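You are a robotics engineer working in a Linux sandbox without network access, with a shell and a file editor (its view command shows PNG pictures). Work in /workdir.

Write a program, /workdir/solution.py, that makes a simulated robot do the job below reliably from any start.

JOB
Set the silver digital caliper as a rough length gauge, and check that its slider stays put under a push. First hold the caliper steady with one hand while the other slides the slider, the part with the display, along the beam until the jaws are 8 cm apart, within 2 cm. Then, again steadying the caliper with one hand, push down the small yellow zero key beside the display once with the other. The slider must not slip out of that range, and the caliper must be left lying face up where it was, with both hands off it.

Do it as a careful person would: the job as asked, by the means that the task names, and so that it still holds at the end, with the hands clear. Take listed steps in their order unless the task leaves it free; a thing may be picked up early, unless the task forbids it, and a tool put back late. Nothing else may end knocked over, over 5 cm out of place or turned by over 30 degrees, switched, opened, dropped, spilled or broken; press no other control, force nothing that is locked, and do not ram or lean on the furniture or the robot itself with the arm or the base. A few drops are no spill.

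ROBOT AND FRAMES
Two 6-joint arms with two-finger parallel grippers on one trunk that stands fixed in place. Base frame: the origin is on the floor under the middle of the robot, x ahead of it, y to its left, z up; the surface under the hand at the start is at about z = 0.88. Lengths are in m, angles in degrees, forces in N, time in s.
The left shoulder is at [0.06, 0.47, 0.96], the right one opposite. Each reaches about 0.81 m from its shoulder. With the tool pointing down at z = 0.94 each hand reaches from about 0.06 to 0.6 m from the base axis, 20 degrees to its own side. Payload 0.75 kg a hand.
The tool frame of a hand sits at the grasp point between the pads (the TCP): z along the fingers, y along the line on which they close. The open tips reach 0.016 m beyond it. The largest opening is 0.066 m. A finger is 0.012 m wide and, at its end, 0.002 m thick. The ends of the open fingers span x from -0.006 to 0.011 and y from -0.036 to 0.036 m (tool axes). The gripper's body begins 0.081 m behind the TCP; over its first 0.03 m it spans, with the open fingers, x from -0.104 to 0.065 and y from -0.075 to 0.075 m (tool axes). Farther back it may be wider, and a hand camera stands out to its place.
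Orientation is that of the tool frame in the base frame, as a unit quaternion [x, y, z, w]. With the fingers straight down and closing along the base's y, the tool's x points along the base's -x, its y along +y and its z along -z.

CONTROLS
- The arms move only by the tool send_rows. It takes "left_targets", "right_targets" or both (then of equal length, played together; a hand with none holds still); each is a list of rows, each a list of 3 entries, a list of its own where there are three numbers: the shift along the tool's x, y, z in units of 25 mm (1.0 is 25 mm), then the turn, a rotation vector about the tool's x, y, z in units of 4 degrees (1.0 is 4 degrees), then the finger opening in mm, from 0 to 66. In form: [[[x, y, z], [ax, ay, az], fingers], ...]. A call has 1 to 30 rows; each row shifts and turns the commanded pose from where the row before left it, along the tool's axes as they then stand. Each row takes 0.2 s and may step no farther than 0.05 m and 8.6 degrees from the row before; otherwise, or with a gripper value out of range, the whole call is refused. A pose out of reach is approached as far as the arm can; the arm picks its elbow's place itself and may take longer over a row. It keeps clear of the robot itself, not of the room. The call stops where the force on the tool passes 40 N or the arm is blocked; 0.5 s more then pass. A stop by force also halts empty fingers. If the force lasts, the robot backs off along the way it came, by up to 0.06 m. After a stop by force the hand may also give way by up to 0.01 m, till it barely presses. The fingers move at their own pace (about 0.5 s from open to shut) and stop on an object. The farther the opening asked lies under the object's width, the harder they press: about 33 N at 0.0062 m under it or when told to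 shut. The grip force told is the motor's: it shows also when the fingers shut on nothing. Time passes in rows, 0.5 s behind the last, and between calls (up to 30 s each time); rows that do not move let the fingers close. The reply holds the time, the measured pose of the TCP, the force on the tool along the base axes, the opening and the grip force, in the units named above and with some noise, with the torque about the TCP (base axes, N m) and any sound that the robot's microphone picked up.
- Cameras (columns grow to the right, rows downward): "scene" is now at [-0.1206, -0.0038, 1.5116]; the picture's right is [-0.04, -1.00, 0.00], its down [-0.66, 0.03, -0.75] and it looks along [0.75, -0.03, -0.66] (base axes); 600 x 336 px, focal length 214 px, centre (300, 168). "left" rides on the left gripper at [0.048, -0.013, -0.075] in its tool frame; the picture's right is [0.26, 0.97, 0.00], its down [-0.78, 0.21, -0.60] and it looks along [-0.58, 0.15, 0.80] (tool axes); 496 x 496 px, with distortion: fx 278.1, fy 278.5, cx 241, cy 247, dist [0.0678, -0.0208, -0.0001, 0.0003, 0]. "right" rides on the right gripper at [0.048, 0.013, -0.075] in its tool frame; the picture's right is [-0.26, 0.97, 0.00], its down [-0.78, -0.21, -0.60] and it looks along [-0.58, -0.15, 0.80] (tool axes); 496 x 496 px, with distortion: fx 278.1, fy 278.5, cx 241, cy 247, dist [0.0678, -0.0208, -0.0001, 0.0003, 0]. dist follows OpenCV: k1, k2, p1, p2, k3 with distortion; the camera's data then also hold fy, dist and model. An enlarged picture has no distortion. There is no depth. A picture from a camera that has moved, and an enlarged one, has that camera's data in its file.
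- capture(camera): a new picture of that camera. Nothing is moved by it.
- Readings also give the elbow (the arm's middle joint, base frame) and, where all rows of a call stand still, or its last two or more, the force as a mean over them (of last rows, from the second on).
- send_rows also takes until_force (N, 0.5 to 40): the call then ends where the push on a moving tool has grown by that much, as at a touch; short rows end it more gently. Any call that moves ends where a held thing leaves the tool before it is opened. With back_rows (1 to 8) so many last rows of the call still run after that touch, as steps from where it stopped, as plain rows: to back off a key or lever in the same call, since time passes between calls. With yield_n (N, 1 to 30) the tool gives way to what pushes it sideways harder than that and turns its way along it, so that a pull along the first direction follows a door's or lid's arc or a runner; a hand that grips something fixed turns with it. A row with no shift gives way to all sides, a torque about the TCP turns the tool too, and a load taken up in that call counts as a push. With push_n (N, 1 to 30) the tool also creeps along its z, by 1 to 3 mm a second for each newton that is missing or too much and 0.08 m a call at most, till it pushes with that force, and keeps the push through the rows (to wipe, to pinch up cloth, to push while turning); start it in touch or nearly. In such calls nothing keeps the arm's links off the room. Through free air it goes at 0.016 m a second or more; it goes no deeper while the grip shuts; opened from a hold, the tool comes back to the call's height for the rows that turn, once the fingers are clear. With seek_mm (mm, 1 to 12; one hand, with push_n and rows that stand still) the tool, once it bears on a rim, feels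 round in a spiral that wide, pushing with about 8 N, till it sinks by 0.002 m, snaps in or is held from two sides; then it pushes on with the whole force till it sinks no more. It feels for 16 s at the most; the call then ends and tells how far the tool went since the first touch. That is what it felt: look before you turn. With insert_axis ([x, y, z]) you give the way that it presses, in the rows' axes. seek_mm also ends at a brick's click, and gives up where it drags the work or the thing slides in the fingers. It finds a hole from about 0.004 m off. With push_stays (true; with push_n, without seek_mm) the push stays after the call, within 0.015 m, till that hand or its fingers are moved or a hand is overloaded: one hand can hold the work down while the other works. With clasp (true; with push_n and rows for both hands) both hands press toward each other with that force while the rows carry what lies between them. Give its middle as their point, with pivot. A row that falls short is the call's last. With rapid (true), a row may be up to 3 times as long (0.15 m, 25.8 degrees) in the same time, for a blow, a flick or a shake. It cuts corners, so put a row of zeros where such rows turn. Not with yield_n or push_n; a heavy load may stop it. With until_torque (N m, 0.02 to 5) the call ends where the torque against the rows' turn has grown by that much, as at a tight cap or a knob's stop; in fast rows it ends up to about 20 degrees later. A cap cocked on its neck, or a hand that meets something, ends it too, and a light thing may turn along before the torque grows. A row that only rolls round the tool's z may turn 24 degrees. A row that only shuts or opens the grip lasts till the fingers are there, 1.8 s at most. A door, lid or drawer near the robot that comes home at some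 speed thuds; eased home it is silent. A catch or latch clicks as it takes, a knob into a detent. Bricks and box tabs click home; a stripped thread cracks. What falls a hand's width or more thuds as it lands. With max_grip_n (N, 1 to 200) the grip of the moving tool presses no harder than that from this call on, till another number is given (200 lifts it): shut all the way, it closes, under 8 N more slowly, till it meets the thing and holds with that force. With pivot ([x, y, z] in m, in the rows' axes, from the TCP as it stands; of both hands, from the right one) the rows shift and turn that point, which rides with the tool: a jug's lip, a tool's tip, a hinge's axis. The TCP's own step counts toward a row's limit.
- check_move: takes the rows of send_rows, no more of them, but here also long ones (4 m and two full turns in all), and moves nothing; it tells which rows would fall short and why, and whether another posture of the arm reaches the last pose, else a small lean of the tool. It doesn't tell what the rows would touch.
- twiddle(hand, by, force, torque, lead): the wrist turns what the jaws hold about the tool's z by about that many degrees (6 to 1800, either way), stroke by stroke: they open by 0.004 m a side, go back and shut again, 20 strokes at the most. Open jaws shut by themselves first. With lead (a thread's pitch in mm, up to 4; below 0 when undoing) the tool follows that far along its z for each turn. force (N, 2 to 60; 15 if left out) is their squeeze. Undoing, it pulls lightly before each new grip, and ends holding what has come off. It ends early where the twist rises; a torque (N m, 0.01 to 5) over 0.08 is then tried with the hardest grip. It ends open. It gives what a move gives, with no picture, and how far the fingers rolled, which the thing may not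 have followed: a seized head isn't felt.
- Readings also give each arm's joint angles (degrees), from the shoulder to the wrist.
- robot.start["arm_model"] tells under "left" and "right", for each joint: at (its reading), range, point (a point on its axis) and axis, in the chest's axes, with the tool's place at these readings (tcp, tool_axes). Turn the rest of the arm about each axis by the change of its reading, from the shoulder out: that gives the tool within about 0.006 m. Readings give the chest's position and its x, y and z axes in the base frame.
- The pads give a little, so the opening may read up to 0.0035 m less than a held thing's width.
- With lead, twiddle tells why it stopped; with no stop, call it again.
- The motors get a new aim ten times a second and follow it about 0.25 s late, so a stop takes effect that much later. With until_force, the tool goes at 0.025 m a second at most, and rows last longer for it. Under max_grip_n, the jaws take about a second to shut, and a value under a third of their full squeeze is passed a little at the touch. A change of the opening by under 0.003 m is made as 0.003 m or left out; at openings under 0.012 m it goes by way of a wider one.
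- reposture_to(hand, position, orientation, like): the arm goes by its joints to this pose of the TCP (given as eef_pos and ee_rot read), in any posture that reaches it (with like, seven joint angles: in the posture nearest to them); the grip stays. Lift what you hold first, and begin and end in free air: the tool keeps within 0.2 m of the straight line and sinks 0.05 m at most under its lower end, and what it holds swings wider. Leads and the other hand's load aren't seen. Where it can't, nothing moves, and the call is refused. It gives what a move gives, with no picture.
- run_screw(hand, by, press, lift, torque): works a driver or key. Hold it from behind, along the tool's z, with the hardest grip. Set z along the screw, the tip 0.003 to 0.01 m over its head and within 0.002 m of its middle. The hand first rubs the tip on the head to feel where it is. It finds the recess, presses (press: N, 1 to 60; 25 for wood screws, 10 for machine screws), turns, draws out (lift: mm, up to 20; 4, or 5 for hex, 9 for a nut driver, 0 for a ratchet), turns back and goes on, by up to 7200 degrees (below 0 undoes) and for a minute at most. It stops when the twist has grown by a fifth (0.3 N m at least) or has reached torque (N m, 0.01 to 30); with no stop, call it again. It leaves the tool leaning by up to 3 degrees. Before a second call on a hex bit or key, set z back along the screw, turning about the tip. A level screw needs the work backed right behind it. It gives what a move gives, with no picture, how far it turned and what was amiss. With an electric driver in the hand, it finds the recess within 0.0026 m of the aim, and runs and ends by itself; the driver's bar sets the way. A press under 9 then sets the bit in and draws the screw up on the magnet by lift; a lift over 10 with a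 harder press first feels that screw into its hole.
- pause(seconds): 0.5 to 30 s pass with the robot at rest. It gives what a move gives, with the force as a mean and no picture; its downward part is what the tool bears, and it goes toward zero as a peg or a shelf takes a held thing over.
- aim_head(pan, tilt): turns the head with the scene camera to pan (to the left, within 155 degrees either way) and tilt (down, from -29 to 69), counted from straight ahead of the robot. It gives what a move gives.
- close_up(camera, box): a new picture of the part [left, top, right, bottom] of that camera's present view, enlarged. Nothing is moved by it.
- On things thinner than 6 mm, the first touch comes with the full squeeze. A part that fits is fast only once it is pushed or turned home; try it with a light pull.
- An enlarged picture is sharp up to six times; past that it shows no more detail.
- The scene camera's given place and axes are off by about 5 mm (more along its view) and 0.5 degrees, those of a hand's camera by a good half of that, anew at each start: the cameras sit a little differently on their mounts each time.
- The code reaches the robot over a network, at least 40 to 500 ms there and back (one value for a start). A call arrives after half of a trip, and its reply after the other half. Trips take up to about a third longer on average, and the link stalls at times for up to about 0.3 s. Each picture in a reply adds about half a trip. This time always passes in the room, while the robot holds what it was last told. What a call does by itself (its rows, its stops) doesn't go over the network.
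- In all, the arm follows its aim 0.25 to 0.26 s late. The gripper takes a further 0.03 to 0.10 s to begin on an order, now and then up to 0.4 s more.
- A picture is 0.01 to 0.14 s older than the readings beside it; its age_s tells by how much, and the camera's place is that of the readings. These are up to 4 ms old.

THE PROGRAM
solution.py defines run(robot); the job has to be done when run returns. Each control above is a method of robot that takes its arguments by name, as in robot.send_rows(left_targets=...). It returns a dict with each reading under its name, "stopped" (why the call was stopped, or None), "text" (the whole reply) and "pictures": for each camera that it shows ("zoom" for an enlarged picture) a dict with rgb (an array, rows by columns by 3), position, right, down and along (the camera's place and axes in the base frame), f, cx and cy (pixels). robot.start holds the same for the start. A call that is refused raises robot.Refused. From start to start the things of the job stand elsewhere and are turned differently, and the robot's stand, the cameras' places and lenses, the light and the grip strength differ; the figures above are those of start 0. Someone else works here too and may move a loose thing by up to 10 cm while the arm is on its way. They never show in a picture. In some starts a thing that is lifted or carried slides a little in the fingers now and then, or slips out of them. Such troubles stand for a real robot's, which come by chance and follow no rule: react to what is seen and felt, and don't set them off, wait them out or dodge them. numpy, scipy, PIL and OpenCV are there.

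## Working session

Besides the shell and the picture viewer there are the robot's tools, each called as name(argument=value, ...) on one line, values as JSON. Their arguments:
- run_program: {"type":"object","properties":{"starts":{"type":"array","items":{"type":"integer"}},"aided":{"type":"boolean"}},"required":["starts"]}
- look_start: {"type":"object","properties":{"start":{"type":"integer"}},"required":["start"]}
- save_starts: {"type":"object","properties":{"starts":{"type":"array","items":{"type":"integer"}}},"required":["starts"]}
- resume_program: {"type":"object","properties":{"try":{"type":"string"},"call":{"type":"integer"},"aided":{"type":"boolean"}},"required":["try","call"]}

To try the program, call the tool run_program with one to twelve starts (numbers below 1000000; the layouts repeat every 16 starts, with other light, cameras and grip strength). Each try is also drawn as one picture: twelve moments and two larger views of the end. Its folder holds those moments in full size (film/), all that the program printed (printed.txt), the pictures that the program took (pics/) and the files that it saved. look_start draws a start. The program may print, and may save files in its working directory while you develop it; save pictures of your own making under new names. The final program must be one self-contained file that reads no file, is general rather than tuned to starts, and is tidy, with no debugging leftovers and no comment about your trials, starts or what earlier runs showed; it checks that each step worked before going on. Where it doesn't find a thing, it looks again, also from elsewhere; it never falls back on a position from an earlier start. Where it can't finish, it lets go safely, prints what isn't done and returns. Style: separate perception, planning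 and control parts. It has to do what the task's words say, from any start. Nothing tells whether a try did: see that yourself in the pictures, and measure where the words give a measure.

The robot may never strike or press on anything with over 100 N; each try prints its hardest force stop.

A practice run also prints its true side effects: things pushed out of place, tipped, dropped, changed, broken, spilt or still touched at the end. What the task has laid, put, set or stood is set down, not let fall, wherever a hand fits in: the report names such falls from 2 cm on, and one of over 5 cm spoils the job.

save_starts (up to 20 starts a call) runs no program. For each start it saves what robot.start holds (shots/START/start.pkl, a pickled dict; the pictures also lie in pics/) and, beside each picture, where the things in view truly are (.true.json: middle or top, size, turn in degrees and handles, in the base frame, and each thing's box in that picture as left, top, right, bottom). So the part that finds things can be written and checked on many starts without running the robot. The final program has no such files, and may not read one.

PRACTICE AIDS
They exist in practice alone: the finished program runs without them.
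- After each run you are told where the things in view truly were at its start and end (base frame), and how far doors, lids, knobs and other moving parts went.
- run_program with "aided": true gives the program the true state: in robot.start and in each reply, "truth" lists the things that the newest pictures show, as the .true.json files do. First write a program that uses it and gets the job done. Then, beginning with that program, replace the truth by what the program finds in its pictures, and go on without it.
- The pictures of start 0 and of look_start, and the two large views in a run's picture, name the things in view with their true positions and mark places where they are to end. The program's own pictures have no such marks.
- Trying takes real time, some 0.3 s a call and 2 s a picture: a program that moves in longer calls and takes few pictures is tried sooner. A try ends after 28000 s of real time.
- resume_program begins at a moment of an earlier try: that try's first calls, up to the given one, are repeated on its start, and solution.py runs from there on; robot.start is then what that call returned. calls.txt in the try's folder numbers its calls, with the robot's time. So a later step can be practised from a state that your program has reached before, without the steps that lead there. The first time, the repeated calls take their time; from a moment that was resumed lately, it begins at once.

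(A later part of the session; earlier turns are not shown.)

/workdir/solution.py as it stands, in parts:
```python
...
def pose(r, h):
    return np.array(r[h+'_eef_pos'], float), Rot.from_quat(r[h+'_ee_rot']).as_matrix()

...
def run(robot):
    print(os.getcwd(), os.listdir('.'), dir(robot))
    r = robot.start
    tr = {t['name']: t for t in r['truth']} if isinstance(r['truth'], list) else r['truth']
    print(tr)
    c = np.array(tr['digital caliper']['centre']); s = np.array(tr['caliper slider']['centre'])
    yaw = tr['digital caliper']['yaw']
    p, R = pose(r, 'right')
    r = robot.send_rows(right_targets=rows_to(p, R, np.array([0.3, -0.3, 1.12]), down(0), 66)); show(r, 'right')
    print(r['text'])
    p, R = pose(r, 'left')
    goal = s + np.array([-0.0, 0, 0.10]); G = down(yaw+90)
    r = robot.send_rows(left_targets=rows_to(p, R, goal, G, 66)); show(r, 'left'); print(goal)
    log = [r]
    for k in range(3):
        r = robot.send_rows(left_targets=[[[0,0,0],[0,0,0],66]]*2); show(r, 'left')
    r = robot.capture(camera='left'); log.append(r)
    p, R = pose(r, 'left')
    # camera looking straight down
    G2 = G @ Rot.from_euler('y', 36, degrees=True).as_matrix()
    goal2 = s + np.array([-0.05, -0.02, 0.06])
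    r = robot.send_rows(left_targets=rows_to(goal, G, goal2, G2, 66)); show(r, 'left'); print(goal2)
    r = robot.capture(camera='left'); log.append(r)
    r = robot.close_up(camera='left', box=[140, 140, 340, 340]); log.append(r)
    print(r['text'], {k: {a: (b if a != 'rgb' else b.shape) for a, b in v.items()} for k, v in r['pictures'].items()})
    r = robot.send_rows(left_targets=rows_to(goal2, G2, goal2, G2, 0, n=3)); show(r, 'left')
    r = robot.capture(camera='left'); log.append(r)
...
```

run_program(starts=[0], aided=true)

```text
start 0: the program crashed; ended at 9 s after 6 calls; force stops 0; side effects: none; picture: runs/002_start0/film.png
truly, at the start (base frame, m): digital caliper middle [0.429, 0.016, 0.884], turned -91.0 degrees; caliper slider middle [0.441, 0.093, 0.889], slid to -0.0 (shut 0.0, open 0.15); caliper power key middle [0.432, 0.11, 0.897], slid to -0.0 (shut 0.0, open 0.001); steel block middle [0.595, 0.21, 0.89], turned -90.0 degrees; aluminium block middle [0.59, 0.295, 0.895], turned -90.0 degrees; vise knob middle [0.62, 0.41, 0.913], turned to -0.0 degrees (shut 0.0, open 360.0)
truly, at the end (base frame, m): digital caliper middle [0.429, 0.016, 0.884], turned -91.0 degrees; caliper slider middle [0.441, 0.093, 0.889], slid to -0.0 (shut 0.0, open 0.15); caliper zero key middle [0.432, 0.09, 0.896], slid to -0.0 (shut 0.0, open 0.001); caliper power key middle [0.432, 0.11, 0.897], slid to -0.0 (shut 0.0, open 0.001); caliper lock screw middle [0.462, 0.101, 0.886], turned to 0.0 degrees (shut 0.0, open 180.0); steel block middle [0.595, 0.21, 0.89], turned -90.0 degrees; aluminium block middle [0.59, 0.295, 0.895], turned -90.0 degrees; grinder switch middle [0.686, 0.025, 0.905], turned to -12.0 degrees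 (shut -12.0, open 12.0); small bench grinder middle [0.742, -0.004, 0.93], turned -90.0 degrees; brass block middle [0.68, 0.305, 0.892], turned -90.0 degrees; small plastic bag middle [0.706, -0.109, 0.883]; large plastic bag middle [0.802, 0.005, 0.959]; vise knob middle [0.62, 0.41, 0.913], turned to -0.0 degrees (shut 0.0, open 360.0); pink grinding wheel middle [0.771, -0.071, 0.94], turned to -0.0 degrees (shut 0.0, open 360.0); large brass washer middle [0.721, -0.156, 0.881], turned -90.0 degrees; short clamp bolt middle [0.642, -0.234, 0.891], turned 77.0 degrees
truly, parts that move: caliper slider slides from 0 (shut) to 150 (open) mm: -0 at the start, -0 to -0 on the way, -0 at the end; caliper power key slides from 0 (shut) to 1 (open) mm: -0 at the start, -0 to -0 on the way, -0 at the end; vise knob turns from 0 (shut) to 360 (open) degrees: -0 at the start, -0 to -0 on the way, -0 at the end; short bolt's clamp plate slides from 0 (shut) to 66 (open) mm: 11 at the start, 11 to 11 on the way, 11 at the end; grinder switch turns from -12 (shut) to 12 (open) degrees: -12 at the start, -12 to -12 on the way, -12 at the end; pink grinding wheel turns from 0 (shut) to 360 (open) degrees: -0 at the start, -0 to -0 on the way, -0 at the end; caliper zero key slides from 0 (shut) to 1 (open) mm: -0 at the start, -0 to -0 on the way, -0 at the end; caliper lock screw turns from 0 (shut) to 180 (open) degrees: 0 at the start, 0 to 0 on the way, 0 at the end
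ame': 'steel block', 'centre': [0.595, 0.21, 0.89], 'size': [0.07, 0.05, 0.02], 'yaw': -90.0, 'tilt': 0, 'foot_top_z': [0.88, 0.9]}, 'aluminium block': {'name': 'aluminium block', 'centre': [0.59, 0.295, 0.895], 'size': [0.04, 0.06, 0.03], 'yaw': -90.0, 'tilt': 0, 'foot_top_z': [0.88, 0.91]}, 'vise knob': {'name': 'vise knob', 'centre': [0.62, 0.41, 0.913], 'handles': [[0.62, 0.388, 0.913]], 'moves': 'turns', 'axis': [0.0, 1.0, 0.0], 'pivot': [0.62, 0.526, 0.913], 'now': -0.0, 'shut_open': [0.0, 360.0]}}
2.3 right [ 0.3002 -0.2995  1.1185] [-0.23  0.69  0.23] [10.8, 8.8, 8.7] 0.0661 [35.2, -10.9, 0.0, 90.8, 0.3, 100.8, 35.0] None []
time: 2.3
left_eef_pos: [0.3089, 0.1731, 1.1232]
left_ee_rot: [0.0, 1.0, 0.003, -0.005]
left_contact_force: [-1.9, 1.2, -2.1]
left_torque: [-0.03, -0.12, 0.04]
left_width: 0.0661
left_grip_force: 0.0
left_joint angles: [49.9, 7.7, 0.0, 68.1, 0.2, 104.9, 49.9]
left_elbow: [0.124, 0.3941, 1.2489]
right_eef_pos: [0.3002, -0.2995, 1.1185]
right_ee_rot: [-0.002, 1.0, -0.002, -0.006]
right_contact_force: [10.8, 8.8, 8.7]
right_torque: [-0.32, 0.3, -0.07]
right_width: 0.0661
right_grip_force: 0.0
right_joint angles: [35.2, -10.9, 0.0, 90.8, 0.3, 100.8, 35.0]
right_elbow: [0.0621, -0.469, 1.266]
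right joints allow a turn about the tool's z of: [140.0, -210.0]
chest position: [0.0001, 0.0, 0.9599]
chest axes: [[1.0, 0.0, 0.0], [0.0, 1.0, 0.0], [0.0, 0.0, 1.0]]
head pan, tilt: [-2.5, 41.6]
4.6 left [0.4382 0.0909 0.992 ] [ 0.11 -0.11 -1.03] [-22.0, 21.0, -11.6] 0.0661 [45.1, 39.9, 0.0, 42.5, -0.1, 97.7, 44.1] None []
[0.441 0.093 0.989]
5.9 left [0.4398 0.0903 0.9916] [ 0.   -0.23 -1.03] [-22.2, 21.3, -10.1] 0.0661 [45.1, 40.3, 0.0, 41.8, -0.1, 97.8, 44.0] None []
7.2 left [0.44   0.0902 0.9917] [ 0.   -0.23 -0.92] [-19.7, 19.6, -9.3] 0.0661 [45.0, 40.4, 0.0, 41.7, -0.1, 97.8, 44.0] None []
8.5 left [0.4402 0.0902 0.9918] [ 0.   -0.23 -0.92] [-17.9, 17.2, -7.0] 0.0661 [45.0, 40.4, 0.0, 41.6, -0.1, 97.9, 44.0] None []
Traceback (most recent call last):
  File "solution.py", line 41, in run
    p, R = pose(r, 'left')
           ~~~~^^^^^^^^^^^
  File "solution.py", line 5, in pose
    return np.array(r[h+'_eef_pos'], float), Rot.from_quat(r[h+'_ee_rot']).as_matrix()
                    ~^^^^^^^^^^^^^^
KeyError: 'left_eef_pos'
```

```bash
cd /workdir; ls -R runs/002_start0 | head -40; head -c 1500 runs/002_start0/printed.txt; cat runs/002_start0/calls.txt; python3 - <<'EOF'
s=open('solution.py').read()
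s=s.replace("""    r = robot.capture(camera='left'); log.append(r)
    p, R = pose(r, 'left')
""","""    r = robot.capture(camera='left'); log.append(r); print(r.keys(), r['text'])
""").replace("    print(tr)\n","")
open('solution.py','w').write(s)
EOF
```

```text
runs/002_start0:
calls.txt
film
film.png
pics
printed.txt
solution.py

runs/002_start0/film:
00_0s.png
01_0s.png
02_0s.png
03_6s.png
04_6s.png
05_6s.png
06_6s.png
07_6s.png
08_6s.png
09_9s.png
10_9s.png
11_9s.png

runs/002_start0/pics:
000_left.json
000_left.png
000_right.json
000_right.png
000_scene.json
000_scene.png
007_left.json
007_left.png
/workdir/runs/002_start0 ['.link', 'solution.py', 'printed.txt', 'pics'] ['Refused', '__class__', '__delattr__', '__dict__', '__dir__', '__doc__', '__eq__', '__firstlineno__', '__format__', '__ge__', '__getattr__', '__getattribute__', '__getstate__', '__gt__', '__hash__', '__init__', '__init_subclass__', '__le__', '__lt__', '__module__', '__ne__', '__new__', '__reduce__', '__reduce_ex__', '__repr__', '__setattr__', '__sizeof__', '__static_attributes__', '__str__', '__subclasshook__', '__weakref__', '_answer', '_n', 'start']
{'digital caliper': {'name': 'digital caliper', 'centre': [0.429, 0.016, 0.884], 'size': [0.244, 0.072, 0.003], 'yaw': -91.0, 'tilt': 1, 'foot_top_z': [0.88, 0.888]}, 'caliper slider': {'name': 'caliper slider', 'centre': [0.441, 0.093, 0.889], 'handles': [[0.442, 0.07, 0.89]], 'moves': 'slides', 'axis': [-0.02, -1.0, -0.02], 'now': -0.0, 'shut_open': [0.0, 0.15]}, 'caliper power key': {'name': 'caliper power key', 'centre': [0.432, 0.11, 0.897], 'handles': [[0.432, 0.11, 0.898]], 'moves': 'slides', 'axis': [0.0, 0.02, -1.0], 'now': -0.0, 'shut_open': [0.0, 0.001]}, 'steel block': {'name': 'steel block', 'centre': [0.595, 0.21, 0.89], 'size': [0.07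, 0.05, 0.02], 'yaw': -90.0, 'tilt': 0, 'foot_top_z': [0.88, 0.9]}, 'aluminium block': {'name': 'aluminium block', 'centre': [0.59, 0.295, 0.895], 'size': [0.04, 0.06, 0.03], 'yaw': -90.0, 'tilt': 0, 'foot_top_z': [0.88, 0.91]}, 'vise knob': {'name': 'vise knob', 'centre': [0.62, 0.41, 0.913], 'handles': [[0.62, 1 2.3 s send_rows
2 4.6 s send_rows
3 5.9 s send_rows
4 7.2 s send_rows
5 8.5 s send_rows
6 9.0 s capture
```

run_program(starts=[0], aided=true)

```text
start 0: the program ran to its end; ended at 15 s after 12 calls; force stops 0; side effects: none; picture: runs/003_start0/film.png
truly, at the start (base frame, m): digital caliper middle [0.429, 0.016, 0.884], turned -91.0 degrees; caliper slider middle [0.441, 0.093, 0.889], slid to -0.0 (shut 0.0, open 0.15); caliper power key middle [0.432, 0.11, 0.897], slid to -0.0 (shut 0.0, open 0.001); steel block middle [0.595, 0.21, 0.89], turned -90.0 degrees; aluminium block middle [0.59, 0.295, 0.895], turned -90.0 degrees; vise knob middle [0.62, 0.41, 0.913], turned to -0.0 degrees (shut 0.0, open 360.0)
truly, at the end (base frame, m): digital caliper middle [0.429, 0.016, 0.884], turned -91.0 degrees; caliper slider middle [0.441, 0.093, 0.889], slid to -0.0 (shut 0.0, open 0.15); caliper zero key middle [0.432, 0.09, 0.896], slid to -0.0 (shut 0.0, open 0.001); caliper power key middle [0.432, 0.11, 0.897], slid to -0.0 (shut 0.0, open 0.001); caliper lock screw middle [0.462, 0.101, 0.886], turned to 0.0 degrees (shut 0.0, open 180.0); steel block middle [0.595, 0.21, 0.89], turned -90.0 degrees; aluminium block middle [0.59, 0.295, 0.895], turned -90.0 degrees; small bench grinder middle [0.742, -0.004, 0.93], turned -90.0 degrees; small plastic bag middle [0.706, -0.109, 0.883]; vise knob middle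 [0.62, 0.41, 0.913], turned to -0.0 degrees (shut 0.0, open 360.0); pink grinding wheel middle [0.771, -0.071, 0.94], turned to -0.0 degrees (shut 0.0, open 360.0); large plastic bag middle [0.802, 0.005, 0.959]; short clamp bolt middle [0.642, -0.234, 0.891], turned 77.0 degrees; short bolt's clamp plate middle [0.66, -0.218, 0.892], slid to 0.011 (shut 0.0, open 0.066); large brass washer middle [0.721, -0.156, 0.881], turned -90.0 degrees; small brass washer middle [0.722, -0.157, 0.883], turned -90.0 degrees
truly, parts that move: caliper slider slides from 0 (shut) to 150 (open) mm: -0 at the start, -0 to -0 on the way, -0 at the end; caliper power key slides from 0 (shut) to 1 (open) mm: -0 at the start, -0 to -0 on the way, -0 at the end; vise knob turns from 0 (shut) to 360 (open) degrees: -0 at the start, -0 to -0 on the way, -0 at the end; short bolt's clamp plate slides from 0 (shut) to 66 (open) mm: 11 at the start, 11 to 11 on the way, 11 at the end; grinder switch turns from -12 (shut) to 12 (open) degrees: -12 at the start, -12 to -12 on the way, -12 at the end; pink grinding wheel turns from 0 (shut) to 360 (open) degrees: -0 at the start, -0 to -0 on the way, -0 at the end; caliper zero key slides from 0 (shut) to 1 (open) mm: -0 at the start, -0 to -0 on the way, -0 at the end; caliper lock screw turns from 0 (shut) to 180 (open) degrees: 0 at the start, 0 to 0 on the way, 0 at the end
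-1.0, -0.02], 'now': -0.0, 'shut_open': [0.0, 0.15]}, {'name': 'caliper zero key', 'centre': [0.432, 0.09, 0.896], 'handles': [[0.432, 0.09, 0.897]], 'moves': 'slides', 'axis': [0.0, 0.02, -1.0], 'now': -0.0, 'shut_open': [0.0, 0.001]}, {'name': 'caliper power key', 'centre': [0.432, 0.11, 0.897], 'handles': [[0.432, 0.11, 0.898]], 'moves': 'slides', 'axis': [0.0, 0.02, -1.0], 'now': -0.0, 'shut_open': [0.0, 0.001]}, {'name': 'caliper lock screw', 'centre': [0.462, 0.101, 0.886], 'handles': [[0.462, 0.101, 0.886]], 'moves': 'turns', 'axis': [-1.0, 0.02, 0.0], 'pivot': [0.457, 0.101, 0.886], 'now': 0.0, 'shut_open': [0.0, 180.0]}, {'name': 'steel block', 'centre': [0.595, 0.21, 0.89], 'size': [0.07, 0.05, 0.02], 'yaw': -90.0, 'tilt': 0, 'foot_top_z': [0.88, 0.9]}, {'name': 'aluminium block', 'centre': [0.59, 0.295, 0.895], 'size': [0.04, 0.06, 0.03], 'yaw': -90.0, 'tilt': 0, 'foot_top_z': [0.88, 0.91]}, {'name': 'grinder switch', 'centre': [0.686, 0.025, 0.905], 'handles': [[0.686, 0.026, 0.909]], 'moves': 'turns', 'axis': [1.0, 0.0, 0.0], 'pivot': [0.686, 0.024, 0.9], 'now': -12.0, 'shut_open': [-12.0, 12.0]}, {'name': 'small bench grinder', 'centre': [0.742, -0.004, 0.93], 'size': [0.176, 0.136, 0.1], 'yaw': -90.0, 'tilt': 0, 'foot_top_z': [0.88, 0.98]}, {'name': 'small plastic bag', 'centre': [0.706, -0.109, 0.883], 'corners': [[0.757, -0.135, 0.882], [0.758, -0.085, 0.885], [0.653, -0.083, 0.885], [0.652, -0.133, 0.88]], 'top_z': 0.887}, {'name': 'vise knob', 'centre': [0.62, 0.41, 0.913], 'handles': [[0.62, 0.388, 0.913]], 'moves': 'turns', 'axis': [0.0, 1.0, 0.0], 'pivot': [0.62, 0.526, 0.913], 'now': -0.0, 'shut_open': [0.0, 360.0]}, {'name': 'pink grinding wheel', 'centre': [0.771, -0.071, 0.94], 'moves': 'turns', 'axis': [0.0, -1.0, 0.0], 'pivot': [0.771, -0.056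, 0.94], 'now': -0.0, 'shut_open': [0.0, 360.0]}, {'name': 'large plastic bag', 'centre': [0.802, 0.005, 0.959], 'corners': [[0.886, -0.075, 0.897], [0.886, 0.085, 0.898], [0.724, 0.068, 1.037], [0.727, -0.059, 1.042]], 'top_z': 1.056}, {'name': 'short clamp bolt', 'centre': [0.642, -0.234, 0.891], 'size': [0.018, 0.019, 0.082], 'yaw': 77.0, 'tilt': 93, 'foot_top_z': [0.879, 0.902]}, {'name': "short bolt's clamp plate", 'centre': [0.66, -0.218, 0.892], 'moves': 'slides', 'axis': [-0.22, -0.97, -0.05], 'now': 0.011, 'shut_open': [0.0, 0.066]}, {'name': 'large brass washer', 'centre': [0.721, -0.156, 0.881], 'size': [0.023, 0.023, 0.002], 'yaw': -90.0, 'tilt': 0, 'foot_top_z': [0.88, 0.882]}]
```

```bash
cd /workdir; ls runs/003_start0/pics; cut -c1-420 runs/003_start0/printed.txt | tail -14; python3 -c "
from PIL import Image
import glob
fs=sorted(glob.glob('runs/003_start0/pics/*.png'))[3:]
print(fs,[Image.open(f).size for f in fs])
"
```

```text
000_left.json
000_left.png
000_right.json
000_right.png
000_scene.json
000_scene.png
007_left.json
007_left.png
010_left.json
010_left.png
011_zoom.json
011_zoom.png
013_left.json
013_left.png
014_scene.json
014_scene.png
chest position: [0.0001, 0.0, 0.9599]
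chest axes: [[1.0, 0.0, 0.0], [0.0, 1.0, 0.0], [0.0, 0.0, 1.0]]
head pan, tilt: [-2.5, 41.6]
4.6 left [0.4383 0.0908 0.9921] [ 0.11 -0.11 -0.92] [-22.0, 20.9, -11.6] 0.0661 [45.1, 40.0, 0.0, 42.3, -0.1, 97.7, 44.1] None []
[0.441 0.093 0.989]
5.9 left [0.4394 0.0901 0.9915] [ 0.   -0.11 -0.92] [-22.5, 21.0, -10.2] 0.0661 [45.1, 40.3, 0.0, 41.8, -0.1, 97.8, 44.1] None []
7.2 left [0.4396 0.0901 0.9917] [ 0.   -0.23 -0.92] [-20.0, 20.2, -8.4] 0.0661 [45.1, 40.3, 0.0, 41.7, -0.1, 97.8, 44.1] None []
8.5 left [0.4398 0.0901 0.9918] [ 0.   -0.23 -0.92] [-17.8, 17.2, -7.0] 0.0661 [45.0, 40.4, 0.0, 41.7, -0.1, 97.9, 44.1] None []
dict_keys(['stopped', 'text', 'taken', 'truth', 'pictures']) taken
11.0 left [0.4153 0.0815 0.9725] [ 0.23 17.72 -1.27] [-14.3, 12.6, -3.7] 0.0661 [43.1, 56.4, 0.0, 16.9, 13.5, 119.4, 47.2] None []
[0.391 0.073 0.949]
2.50 times; it has an f, cx and cy of its own {'zoom': {'position': array([0.3928, 0.07  , 1.058 ]), 'right': array([-0.2225,  0.9718,  0.0773]), 'down': array([0.9245, 0.1852, 0.333 ]), 'along': array([ 0.3094,  0.1455, -0.9398]), 'f': 695.6, 'cx': 250.4, 'cy': 265.0, 'age_s': 0.088, 'rgb': (496, 496, 3)}}
14.0 left [0.4154 0.0816 0.9725] [ 0.35 17.94 -0.92] [-8.7, 6.4, -0.7] 0.0 [43.1, 57.7, 0.0, 14.3, 13.7, 120.8, 47.8] None []
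[{'name': 'digital caliper', 'centre': [0.429, 0.016, 0.884], 'size': [0.244, 0.072, 0.003], 'yaw': -91.0, 'tilt': 1, 'foot_top_z': [0.88, 0.888]}, {'name': 'caliper slider', 'centre': [0.441, 0.093, 0.889], 'handles': [[0.442, 0.07, 0.89]], 'moves': 'slides', 'axis': [-0.02, -1.0, -0.02], 'now': -0.0, 'shut_open': [0.0, 0.15]}, {'name': 'caliper zero key', 'centre': [0.432, 0.09, 0.896], 'handles': [[0.432, 0.09, 0.
['runs/003_start0/pics/007_left.png', 'runs/003_start0/pics/010_left.png', 'runs/003_start0/pics/011_zoom.png', 'runs/003_start0/pics/013_left.png', 'runs/003_start0/pics/014_scene.png'] [(496, 496), (496, 496), (496, 496), (496, 496), (600, 336)]
```

View /workdir/runs/003_start0/film.png

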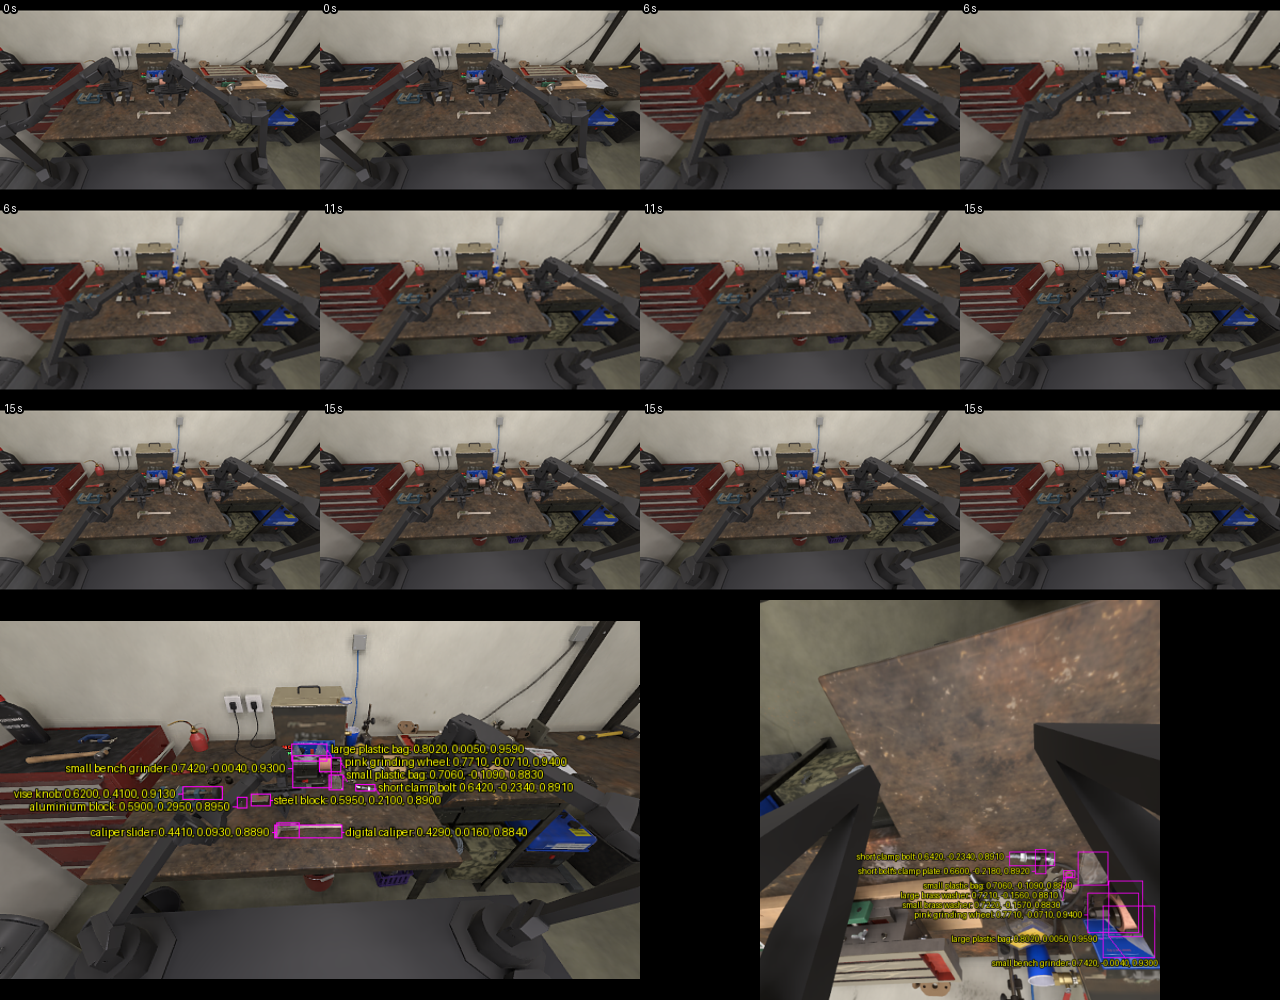

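```bash
cd /workdir; cat > dev/mont.py <<'EOF'
import sys
from PIL import Image, ImageDraw
def mont(fs, out, cols=2, scale=1.0):
    ims=[Image.open(f).convert('RGB') for f in fs]
    ims=[i.resize((int(i.width*scale),int(i.height*scale)),Image.LANCZOS) for i in ims]
    w=max(i.width for i in ims); h=max(i.height for i in ims)
    rows=(len(ims)+cols-1)//cols
    m=Image.new('RGB',(w*cols,h*rows))
    for k,i in enumerate(ims):
        ImageDraw.Draw(i).text((3,3),'/'.join(fs[k].split('/')[-3:]),fill=(255,255,0))
        m.paste(i,((k%cols)*w,(k//cols)*h))
    m.save(out)
if __name__=='__main__':
    mont(sys.argv[4:],sys.argv[1],int(sys.argv[2]),float(sys.argv[3]))
EOF
python3 dev/mont.py m1.png 2 1.5 runs/003_start0/pics/0{07_left,10_left,11_zoom,13_left}.png
```

```text
(no output)
```

View /workdir/m1.png

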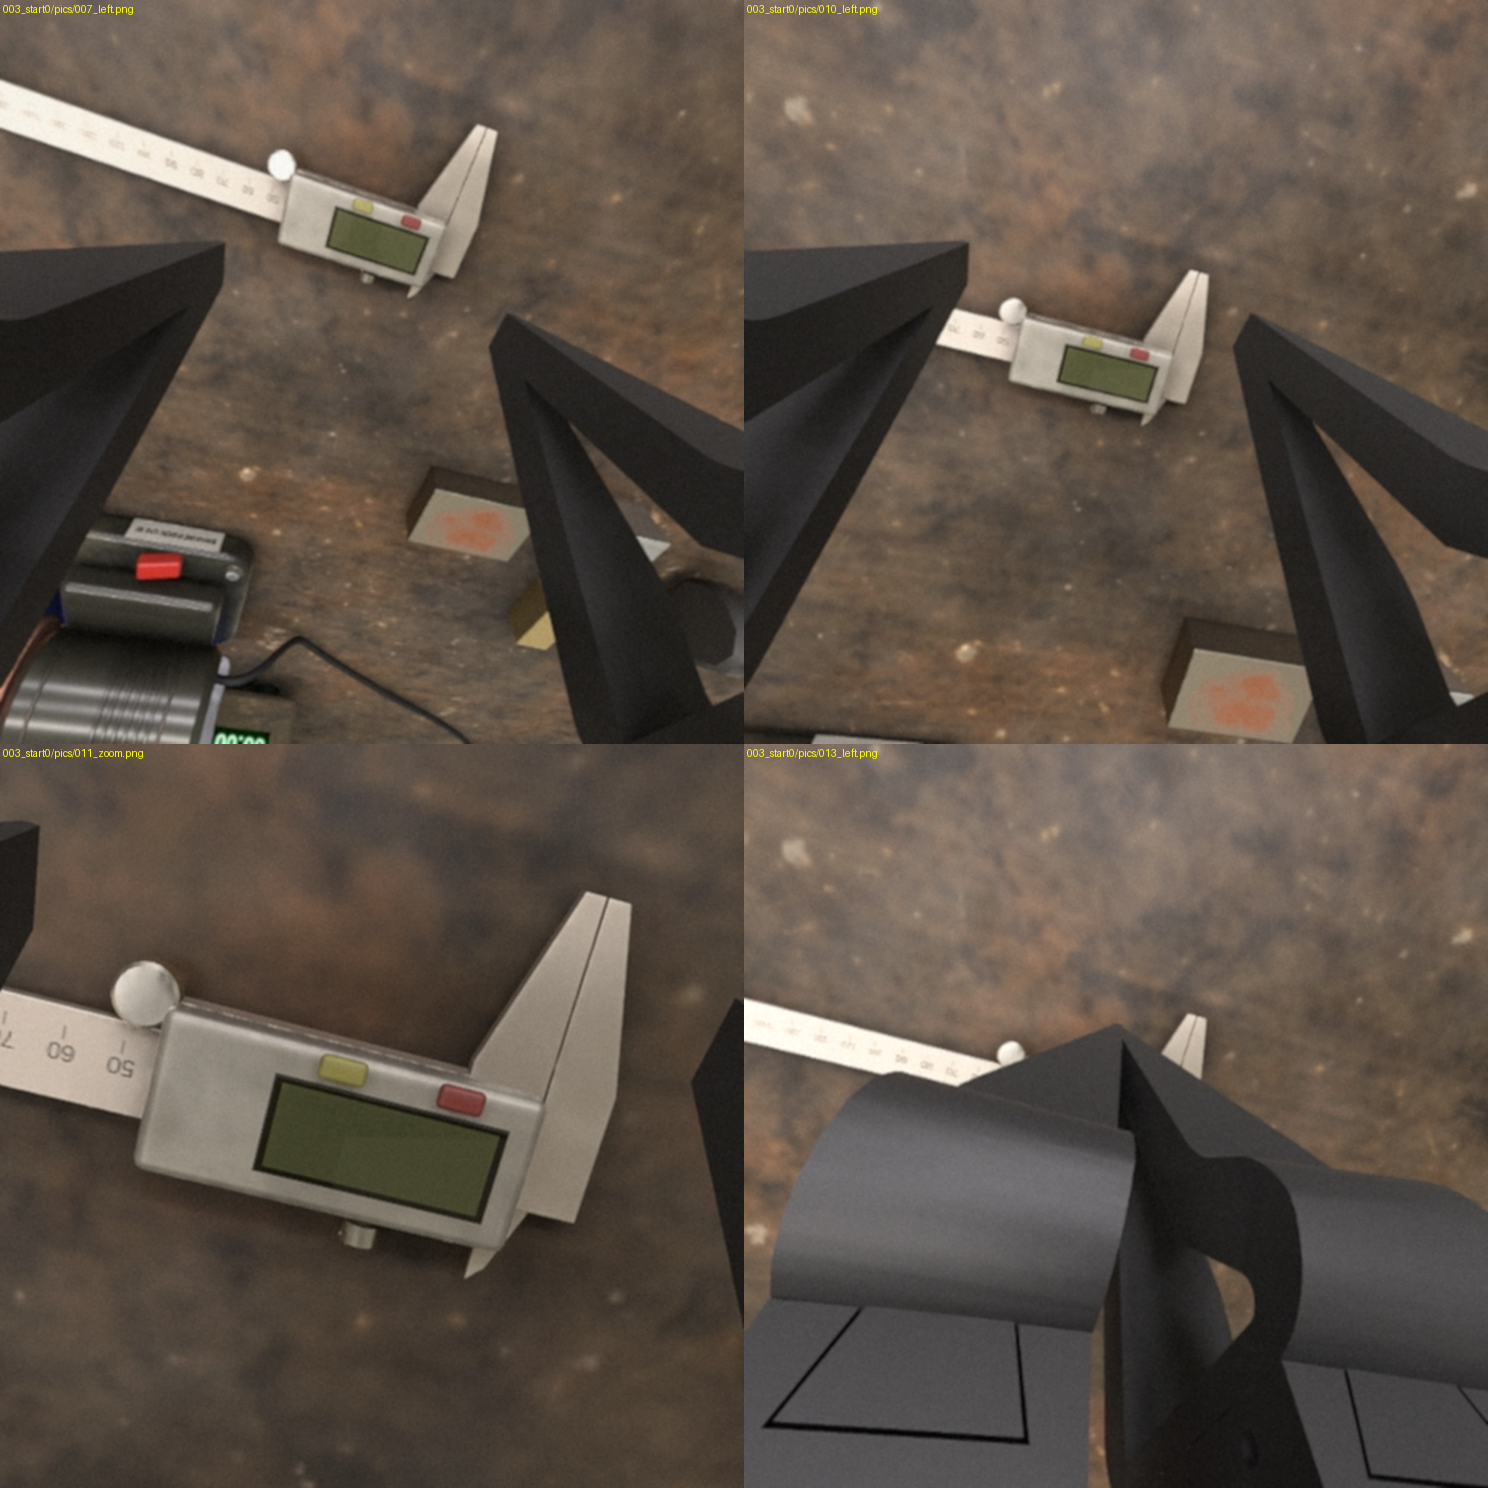

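```bash
cd /workdir; cat > dev/kin.py <<'EOF'
import numpy as np, pickle
from scipy.spatial.transform import Rotation as Rot
d=pickle.load(open('/workdir/shots/0/start.pkl','rb'))
def rot(ax,a): return Rot.from_rotvec(np.array(ax)/np.linalg.norm(ax)*np.radians(a)).as_matrix()
for h in ('left','right'):
    m=d['arm_model'][h]
    # bring to zero configuration
    P=[np.array(p,float) for p in m['point']]; A=[np.array(a,float) for a in m['axis']]
    tcp=np.array(m['tcp']); T=np.array(m['tool_axes']).T
    for j in range(7):
        if j==2: continue
        R=rot(A[j],-m['at'][j])
        for k in range(j+1,7):
            P[k]=P[j]+R@(P[k]-P[j]); A[k]=R@A[k]
        tcp=P[j]+R@(tcp-P[j]); T=R@T
    print(h); 
    for p,a in zip(P,A): print(np.round(p,4),np.round(a,3))
    print(np.round(tcp,4)); print(np.round(T,3))
EOF
python3 dev/kin.py
cat > solution.py <<'EOF'
import numpy as np, pickle, os
from scipy.spatial.transform import Rotation as Rot

def pose(r, h):
    return np.array(r[h+'_eef_pos'], float), Rot.from_quat(r[h+'_ee_rot']).as_matrix()

def down(yaw, tilt=0):
    return Rot.from_euler('z', yaw, degrees=True).as_matrix() @ np.diag([-1., 1, -1]) @ Rot.from_euler('y', tilt, degrees=True).as_matrix()

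def rows_to(p0, R0, p1, R1, grip, step=0.03, turn=7., n=None):
    rv = Rot.from_matrix(R0.T @ R1).as_rotvec()
    if n is None:
        n = int(max(1, np.ceil(np.linalg.norm(p1-p0)/step), np.ceil(np.degrees(np.linalg.norm(rv))/turn)))
    rows = []; R = R0
    for i in range(n):
        rows.append([list(R.T @ (p1-p0)/n/0.025), list(np.degrees(rv)/n/4), grip])
        R = R @ Rot.from_rotvec(rv/n).as_matrix()
    return rows

def show(r, h):
    p, R = pose(r, h)
    print(r['time'], h, p, r[h+'_contact_force'], r[h+'_width'], r[h+'_joint angles'], r['stopped'], list(r.get('pictures', {})))

def run(robot):
    r = robot.start
    cmd = {h: pose(r, h) for h in ('left', 'right')}
    def go(h, p, R, grip=66):
        r = robot.send_rows(**{h+'_targets': rows_to(*cmd[h], np.array(p), R, grip)})
        cmd[h] = (np.array(p), R); show(r, h); return r
    def zoom_at(cam, p, half):
        c = robot.capture(camera=cam)['pictures'][cam]
        d = np.array(p) - c['position']
        x = c['cx'] + c['f']*(d@c['right'])/(d@c['along']); y = c['cy'] + c['f']*(d@c['down'])/(d@c['along'])
        robot.close_up(camera=cam, box=[int(x-half), int(y-half), int(x+half), int(y+half)])
    go('right', [0.3, -0.3, 1.12], down(0))
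    go('left', [0.25, 0.1, 1.1], down(-90))
    zoom_at('scene', [0.25, 0.1, 1.17], 60)
    go('right', [0.25, -0.12, 1.16], down(90, -50))
    robot.capture(camera='right')
    go('left', [0.25, 0.1, 1.1], down(0))
    robot.capture(camera='right')
    go('left', [0.25, 0.1, 1.1], down(0), 0)
    robot.capture(camera='right')
    zoom_at('right', [0.25, 0.1, 1.1], 60)
    go('left', [0.25, 0.1, 1.1], down(90), 0)
    robot.capture(camera='right')
    zoom_at('right', [0.25, 0.1, 1.1], 60)
EOF
```

```text
left
[ 0.06   0.47  -0.048] [ 0.  0. -1.]
[0.06 0.47 0.  ] [0. 1. 0.]
[0.06 0.47 0.  ] [0. 0. 0.]
[0.1195 0.47   0.3   ] [ 0.  1. -0.]
[0.1195 0.47   0.5   ] [ 0.  0. -1.]
[0.1195 0.47   0.6   ] [0. 1. 0.]
[0.1195 0.47   0.7048] [ 0.  0. -1.]
[0.1194 0.47   0.7998]
[[ 1.     0.001 -0.001]
 [-0.001  1.    -0.   ]
 [ 0.001  0.     1.   ]]
right
[ 0.06   -0.47   -0.0481] [0. 0. 1.]
[ 0.06 -0.47  0.  ] [0. 1. 0.]
[ 0.06 -0.47  0.  ] [0. 0. 0.]
[ 0.1196 -0.47    0.3   ] [0. 1. 0.]
[ 0.1196 -0.47    0.5   ] [0. 0. 1.]
[ 0.1196 -0.47    0.6   ] [0. 1. 0.]
[ 0.1195 -0.47    0.7048] [ 0. -0.  1.]
[ 0.1194 -0.4701  0.7998]
[[ 1.    -0.001 -0.001]
 [ 0.001  1.    -0.   ]
 [ 0.001  0.     1.   ]]
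```

run_program(starts=[0], aided=true)

```text
start 0: the program ran to its end; ended at 24 s after 16 calls; force stops 0; side effects: none; picture: runs/004_start0/film.png
truly, at the start (base frame, m): digital caliper middle [0.429, 0.016, 0.884], turned -91.0 degrees; caliper slider middle [0.441, 0.093, 0.889], slid to -0.0 (shut 0.0, open 0.15); caliper power key middle [0.432, 0.11, 0.897], slid to -0.0 (shut 0.0, open 0.001); steel block middle [0.595, 0.21, 0.89], turned -90.0 degrees; aluminium block middle [0.59, 0.295, 0.895], turned -90.0 degrees; vise knob middle [0.62, 0.41, 0.913], turned to -0.0 degrees (shut 0.0, open 360.0)
truly, at the end (base frame, m): digital caliper middle [0.429, 0.016, 0.884], turned -91.0 degrees; caliper slider middle [0.441, 0.093, 0.889], slid to -0.0 (shut 0.0, open 0.15); caliper zero key middle [0.432, 0.09, 0.896], slid to -0.0 (shut 0.0, open 0.001); caliper power key middle [0.432, 0.11, 0.897], slid to -0.0 (shut 0.0, open 0.001); steel block middle [0.595, 0.21, 0.89], turned -90.0 degrees; aluminium block middle [0.59, 0.295, 0.895], turned -90.0 degrees
truly, parts that move: caliper slider slides from 0 (shut) to 150 (open) mm: -0 at the start, -0 to -0 on the way, -0 at the end; caliper power key slides from 0 (shut) to 1 (open) mm: -0 at the start, -0 to -0 on the way, -0 at the end; vise knob turns from 0 (shut) to 360 (open) degrees: -0 at the start, -0 to -0 on the way, -0 at the end; short bolt's clamp plate slides from 0 (shut) to 66 (open) mm: 11 at the start, 11 to 11 on the way, 11 at the end; caliper zero key slides from 0 (shut) to 1 (open) mm: -0 at the start, -0 to -0 on the way, -0 at the end
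2.3 right [ 0.3003 -0.2996  1.119 ] [10.8, 8.8, 8.4] 0.0661 [35.2, -10.9, 0.0, 90.7, 0.2, 100.9, 35.0] None []
5.8 left [0.2493 0.1038 1.102 ] [-7.9, 16.6, -11.8] 0.0661 [62.8, 11.6, 0.0, 67.0, -0.2, 101.5, -26.9] None []
11.1 right [ 0.2493 -0.1255  1.163 ] [-4.9, -7.3, -3.8] 0.0661 [45.5, -17.0, 0.0, 101.9, 37.8, 60.5, -52.9] None []
15.1 left [0.2495 0.1015 1.102 ] [-8.5, 18.3, -12.6] 0.0661 [62.9, 11.8, 0.0, 66.6, -0.2, 101.4, 62.4] None []
17.3 left [0.25   0.1012 1.1023] [-6.5, 15.2, -11.5] 0.0 [62.9, 11.9, 0.0, 66.5, -0.3, 101.4, 62.6] None []
22.4 left [0.2495 0.1    1.1024] [0.7, -0.6, 2.8] 0.0 [63.0, 12.0, 0.0, 66.3, -0.3, 101.4, 152.8] None []
```

```bash
cd /workdir; ls runs/004_start0/pics/*.png; python3 dev/mont.py m1.png 3 1.0 $(ls runs/004_start0/pics/*.png | tail -n +5 | grep -v -e 'xxx')
```

```text
runs/004_start0/pics/000_left.png
runs/004_start0/pics/000_right.png
runs/004_start0/pics/000_scene.png
runs/004_start0/pics/004_scene.png
runs/004_start0/pics/005_zoom.png
runs/004_start0/pics/007_right.png
runs/004_start0/pics/010_right.png
runs/004_start0/pics/013_right.png
runs/004_start0/pics/014_right.png
runs/004_start0/pics/015_zoom.png
runs/004_start0/pics/018_right.png
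runs/004_start0/pics/019_right.png
runs/004_start0/pics/020_zoom.png
```

View /workdir/m1.png

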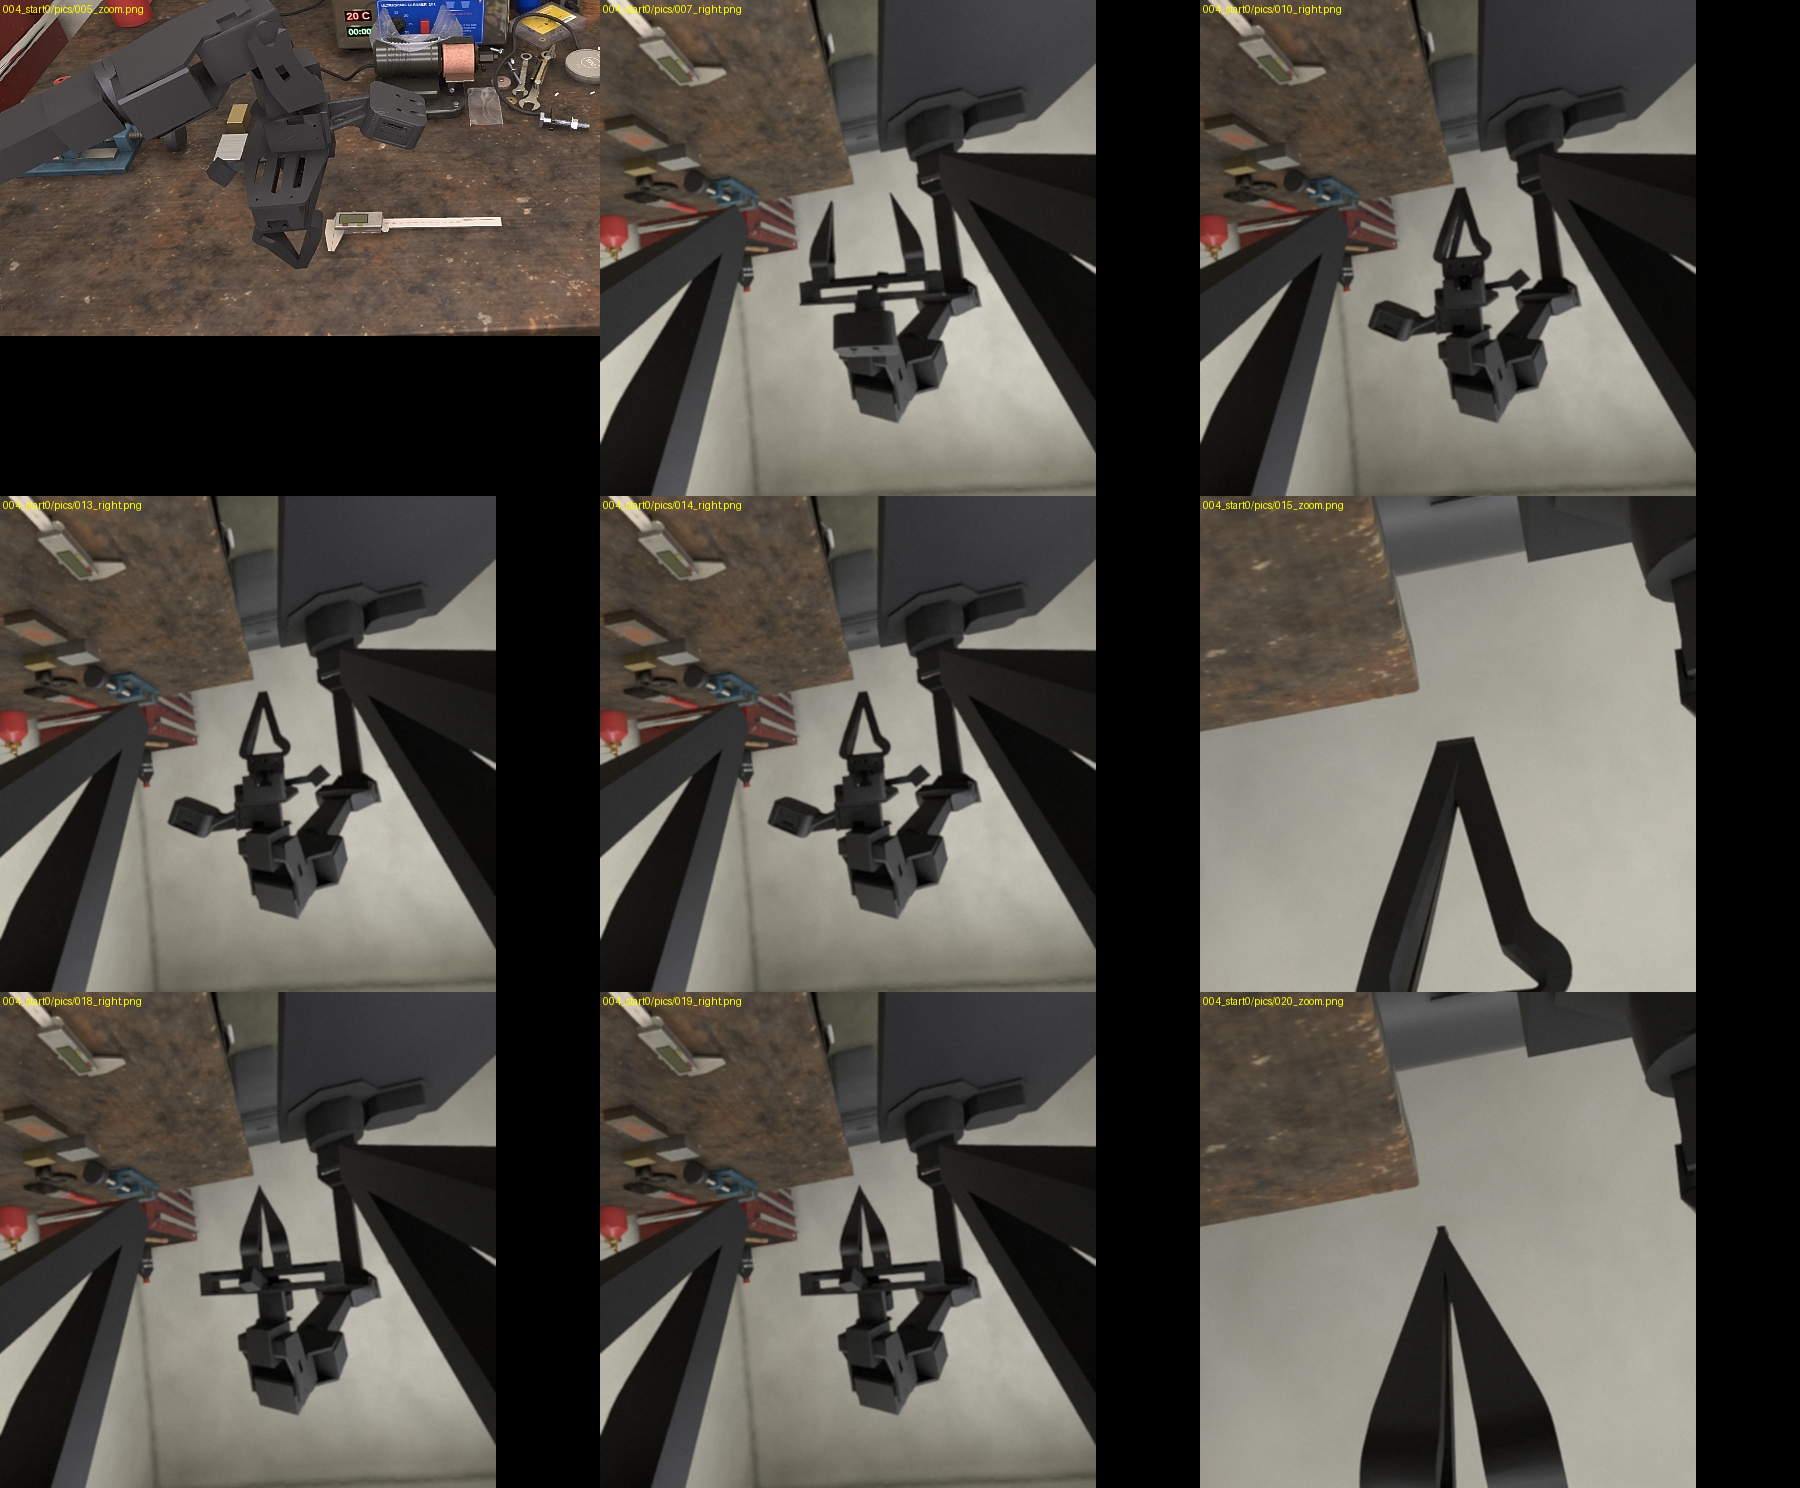

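```bash
cd /workdir; cat > dev/lib.py <<'EOF'
import numpy as np, pickle, os
from scipy.spatial.transform import Rotation as Rot

def pose(r, h):
    return np.array(r[h+'_eef_pos'], float), Rot.from_quat(r[h+'_ee_rot']).as_matrix()

def down(yaw, tilt=0):
    return Rot.from_euler('z', yaw, degrees=True).as_matrix() @ np.diag([-1., 1, -1]) @ Rot.from_euler('y', tilt, degrees=True).as_matrix()

def rows_to(p0, R0, p1, R1, grip, step=0.03, turn=7., n=None):
    rv = Rot.from_matrix(R0.T @ R1).as_rotvec()
    if n is None:
        n = int(max(1, np.ceil(np.linalg.norm(p1-p0)/step), np.ceil(np.degrees(np.linalg.norm(rv))/turn)))
    rows = []; R = R0
    for i in range(n):
        rows.append([list(R.T @ (p1-p0)/n/0.025), list(np.degrees(rv)/n/4), grip])
        R = R @ Rot.from_rotvec(rv/n).as_matrix()
    return rows

class Dev:
    def __init__(s, robot):
        s.robot = robot; s.r = robot.start
        s.cmd = {h: pose(s.r, h) for h in ('left', 'right')}
        s.truth = {t['name']: t for t in s.r.get('truth', [])}
    def show(s, h, tag=''):
        r = s.r; p, R = pose(r, h)
        print(tag, r['time'], h[0], np.round(p*1000,1), 'err', np.round((p-s.cmd[h][0])*1000,1), 'F', r[h+'_contact_force'], r[h+'_width'], r[h+'_grip_force'], r['stopped'], [k+':'+str(r[k]) for k in r if 'sound' in k or 'heard' in k])
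    def go(s, h, p, R, grip=66, tag='', n=None, **kw):
        s.r = s.robot.send_rows(**{h+'_targets': rows_to(*s.cmd[h], np.array(p), R, grip, n=n)}, **kw)
        s.cmd[h] = (np.array(p), R); s.show(h, tag); return s.r
EOF
cat > solution.py <<'EOF'
import sys; sys.path.insert(0, '/workdir/dev')
from lib import *
def run(robot):
    d = Dev(robot)
    s = np.array(d.truth['caliper slider']['centre']); yaw = d.truth['digital caliper']['yaw']
    c = np.array(d.truth['digital caliper']['centre'])
    cam = np.array([0.048, -0.013, -0.075]); al = np.array([-0.58, 0.15, 0.80])
    def view(t, y, tilt, dist, box=(130, 140, 350, 360)):
        R = down(y, tilt)
        d.go('left', t - R @ (cam + al*dist), R)
        print(d.r['left_joint angles'])
        robot.capture(camera='left')
        robot.close_up(camera='left', box=list(box))
    view(s, yaw+90, 30, 0.16)
    view(s, yaw+90, -15, 0.17)
    view(s, yaw+180, -15, 0.17)
    view(s, yaw+180, 30, 0.16)
    view(s, yaw+270, 25, 0.16)
    view(s, yaw+180, 30, 0.16)
    view(c, yaw+180, 30, 0.25, (100, 100, 396, 396))
    view(s, yaw+90, 0, 0.2)
    view(s, yaw+0, -15, 0.17)
EOF
```

```text
(no output)
```

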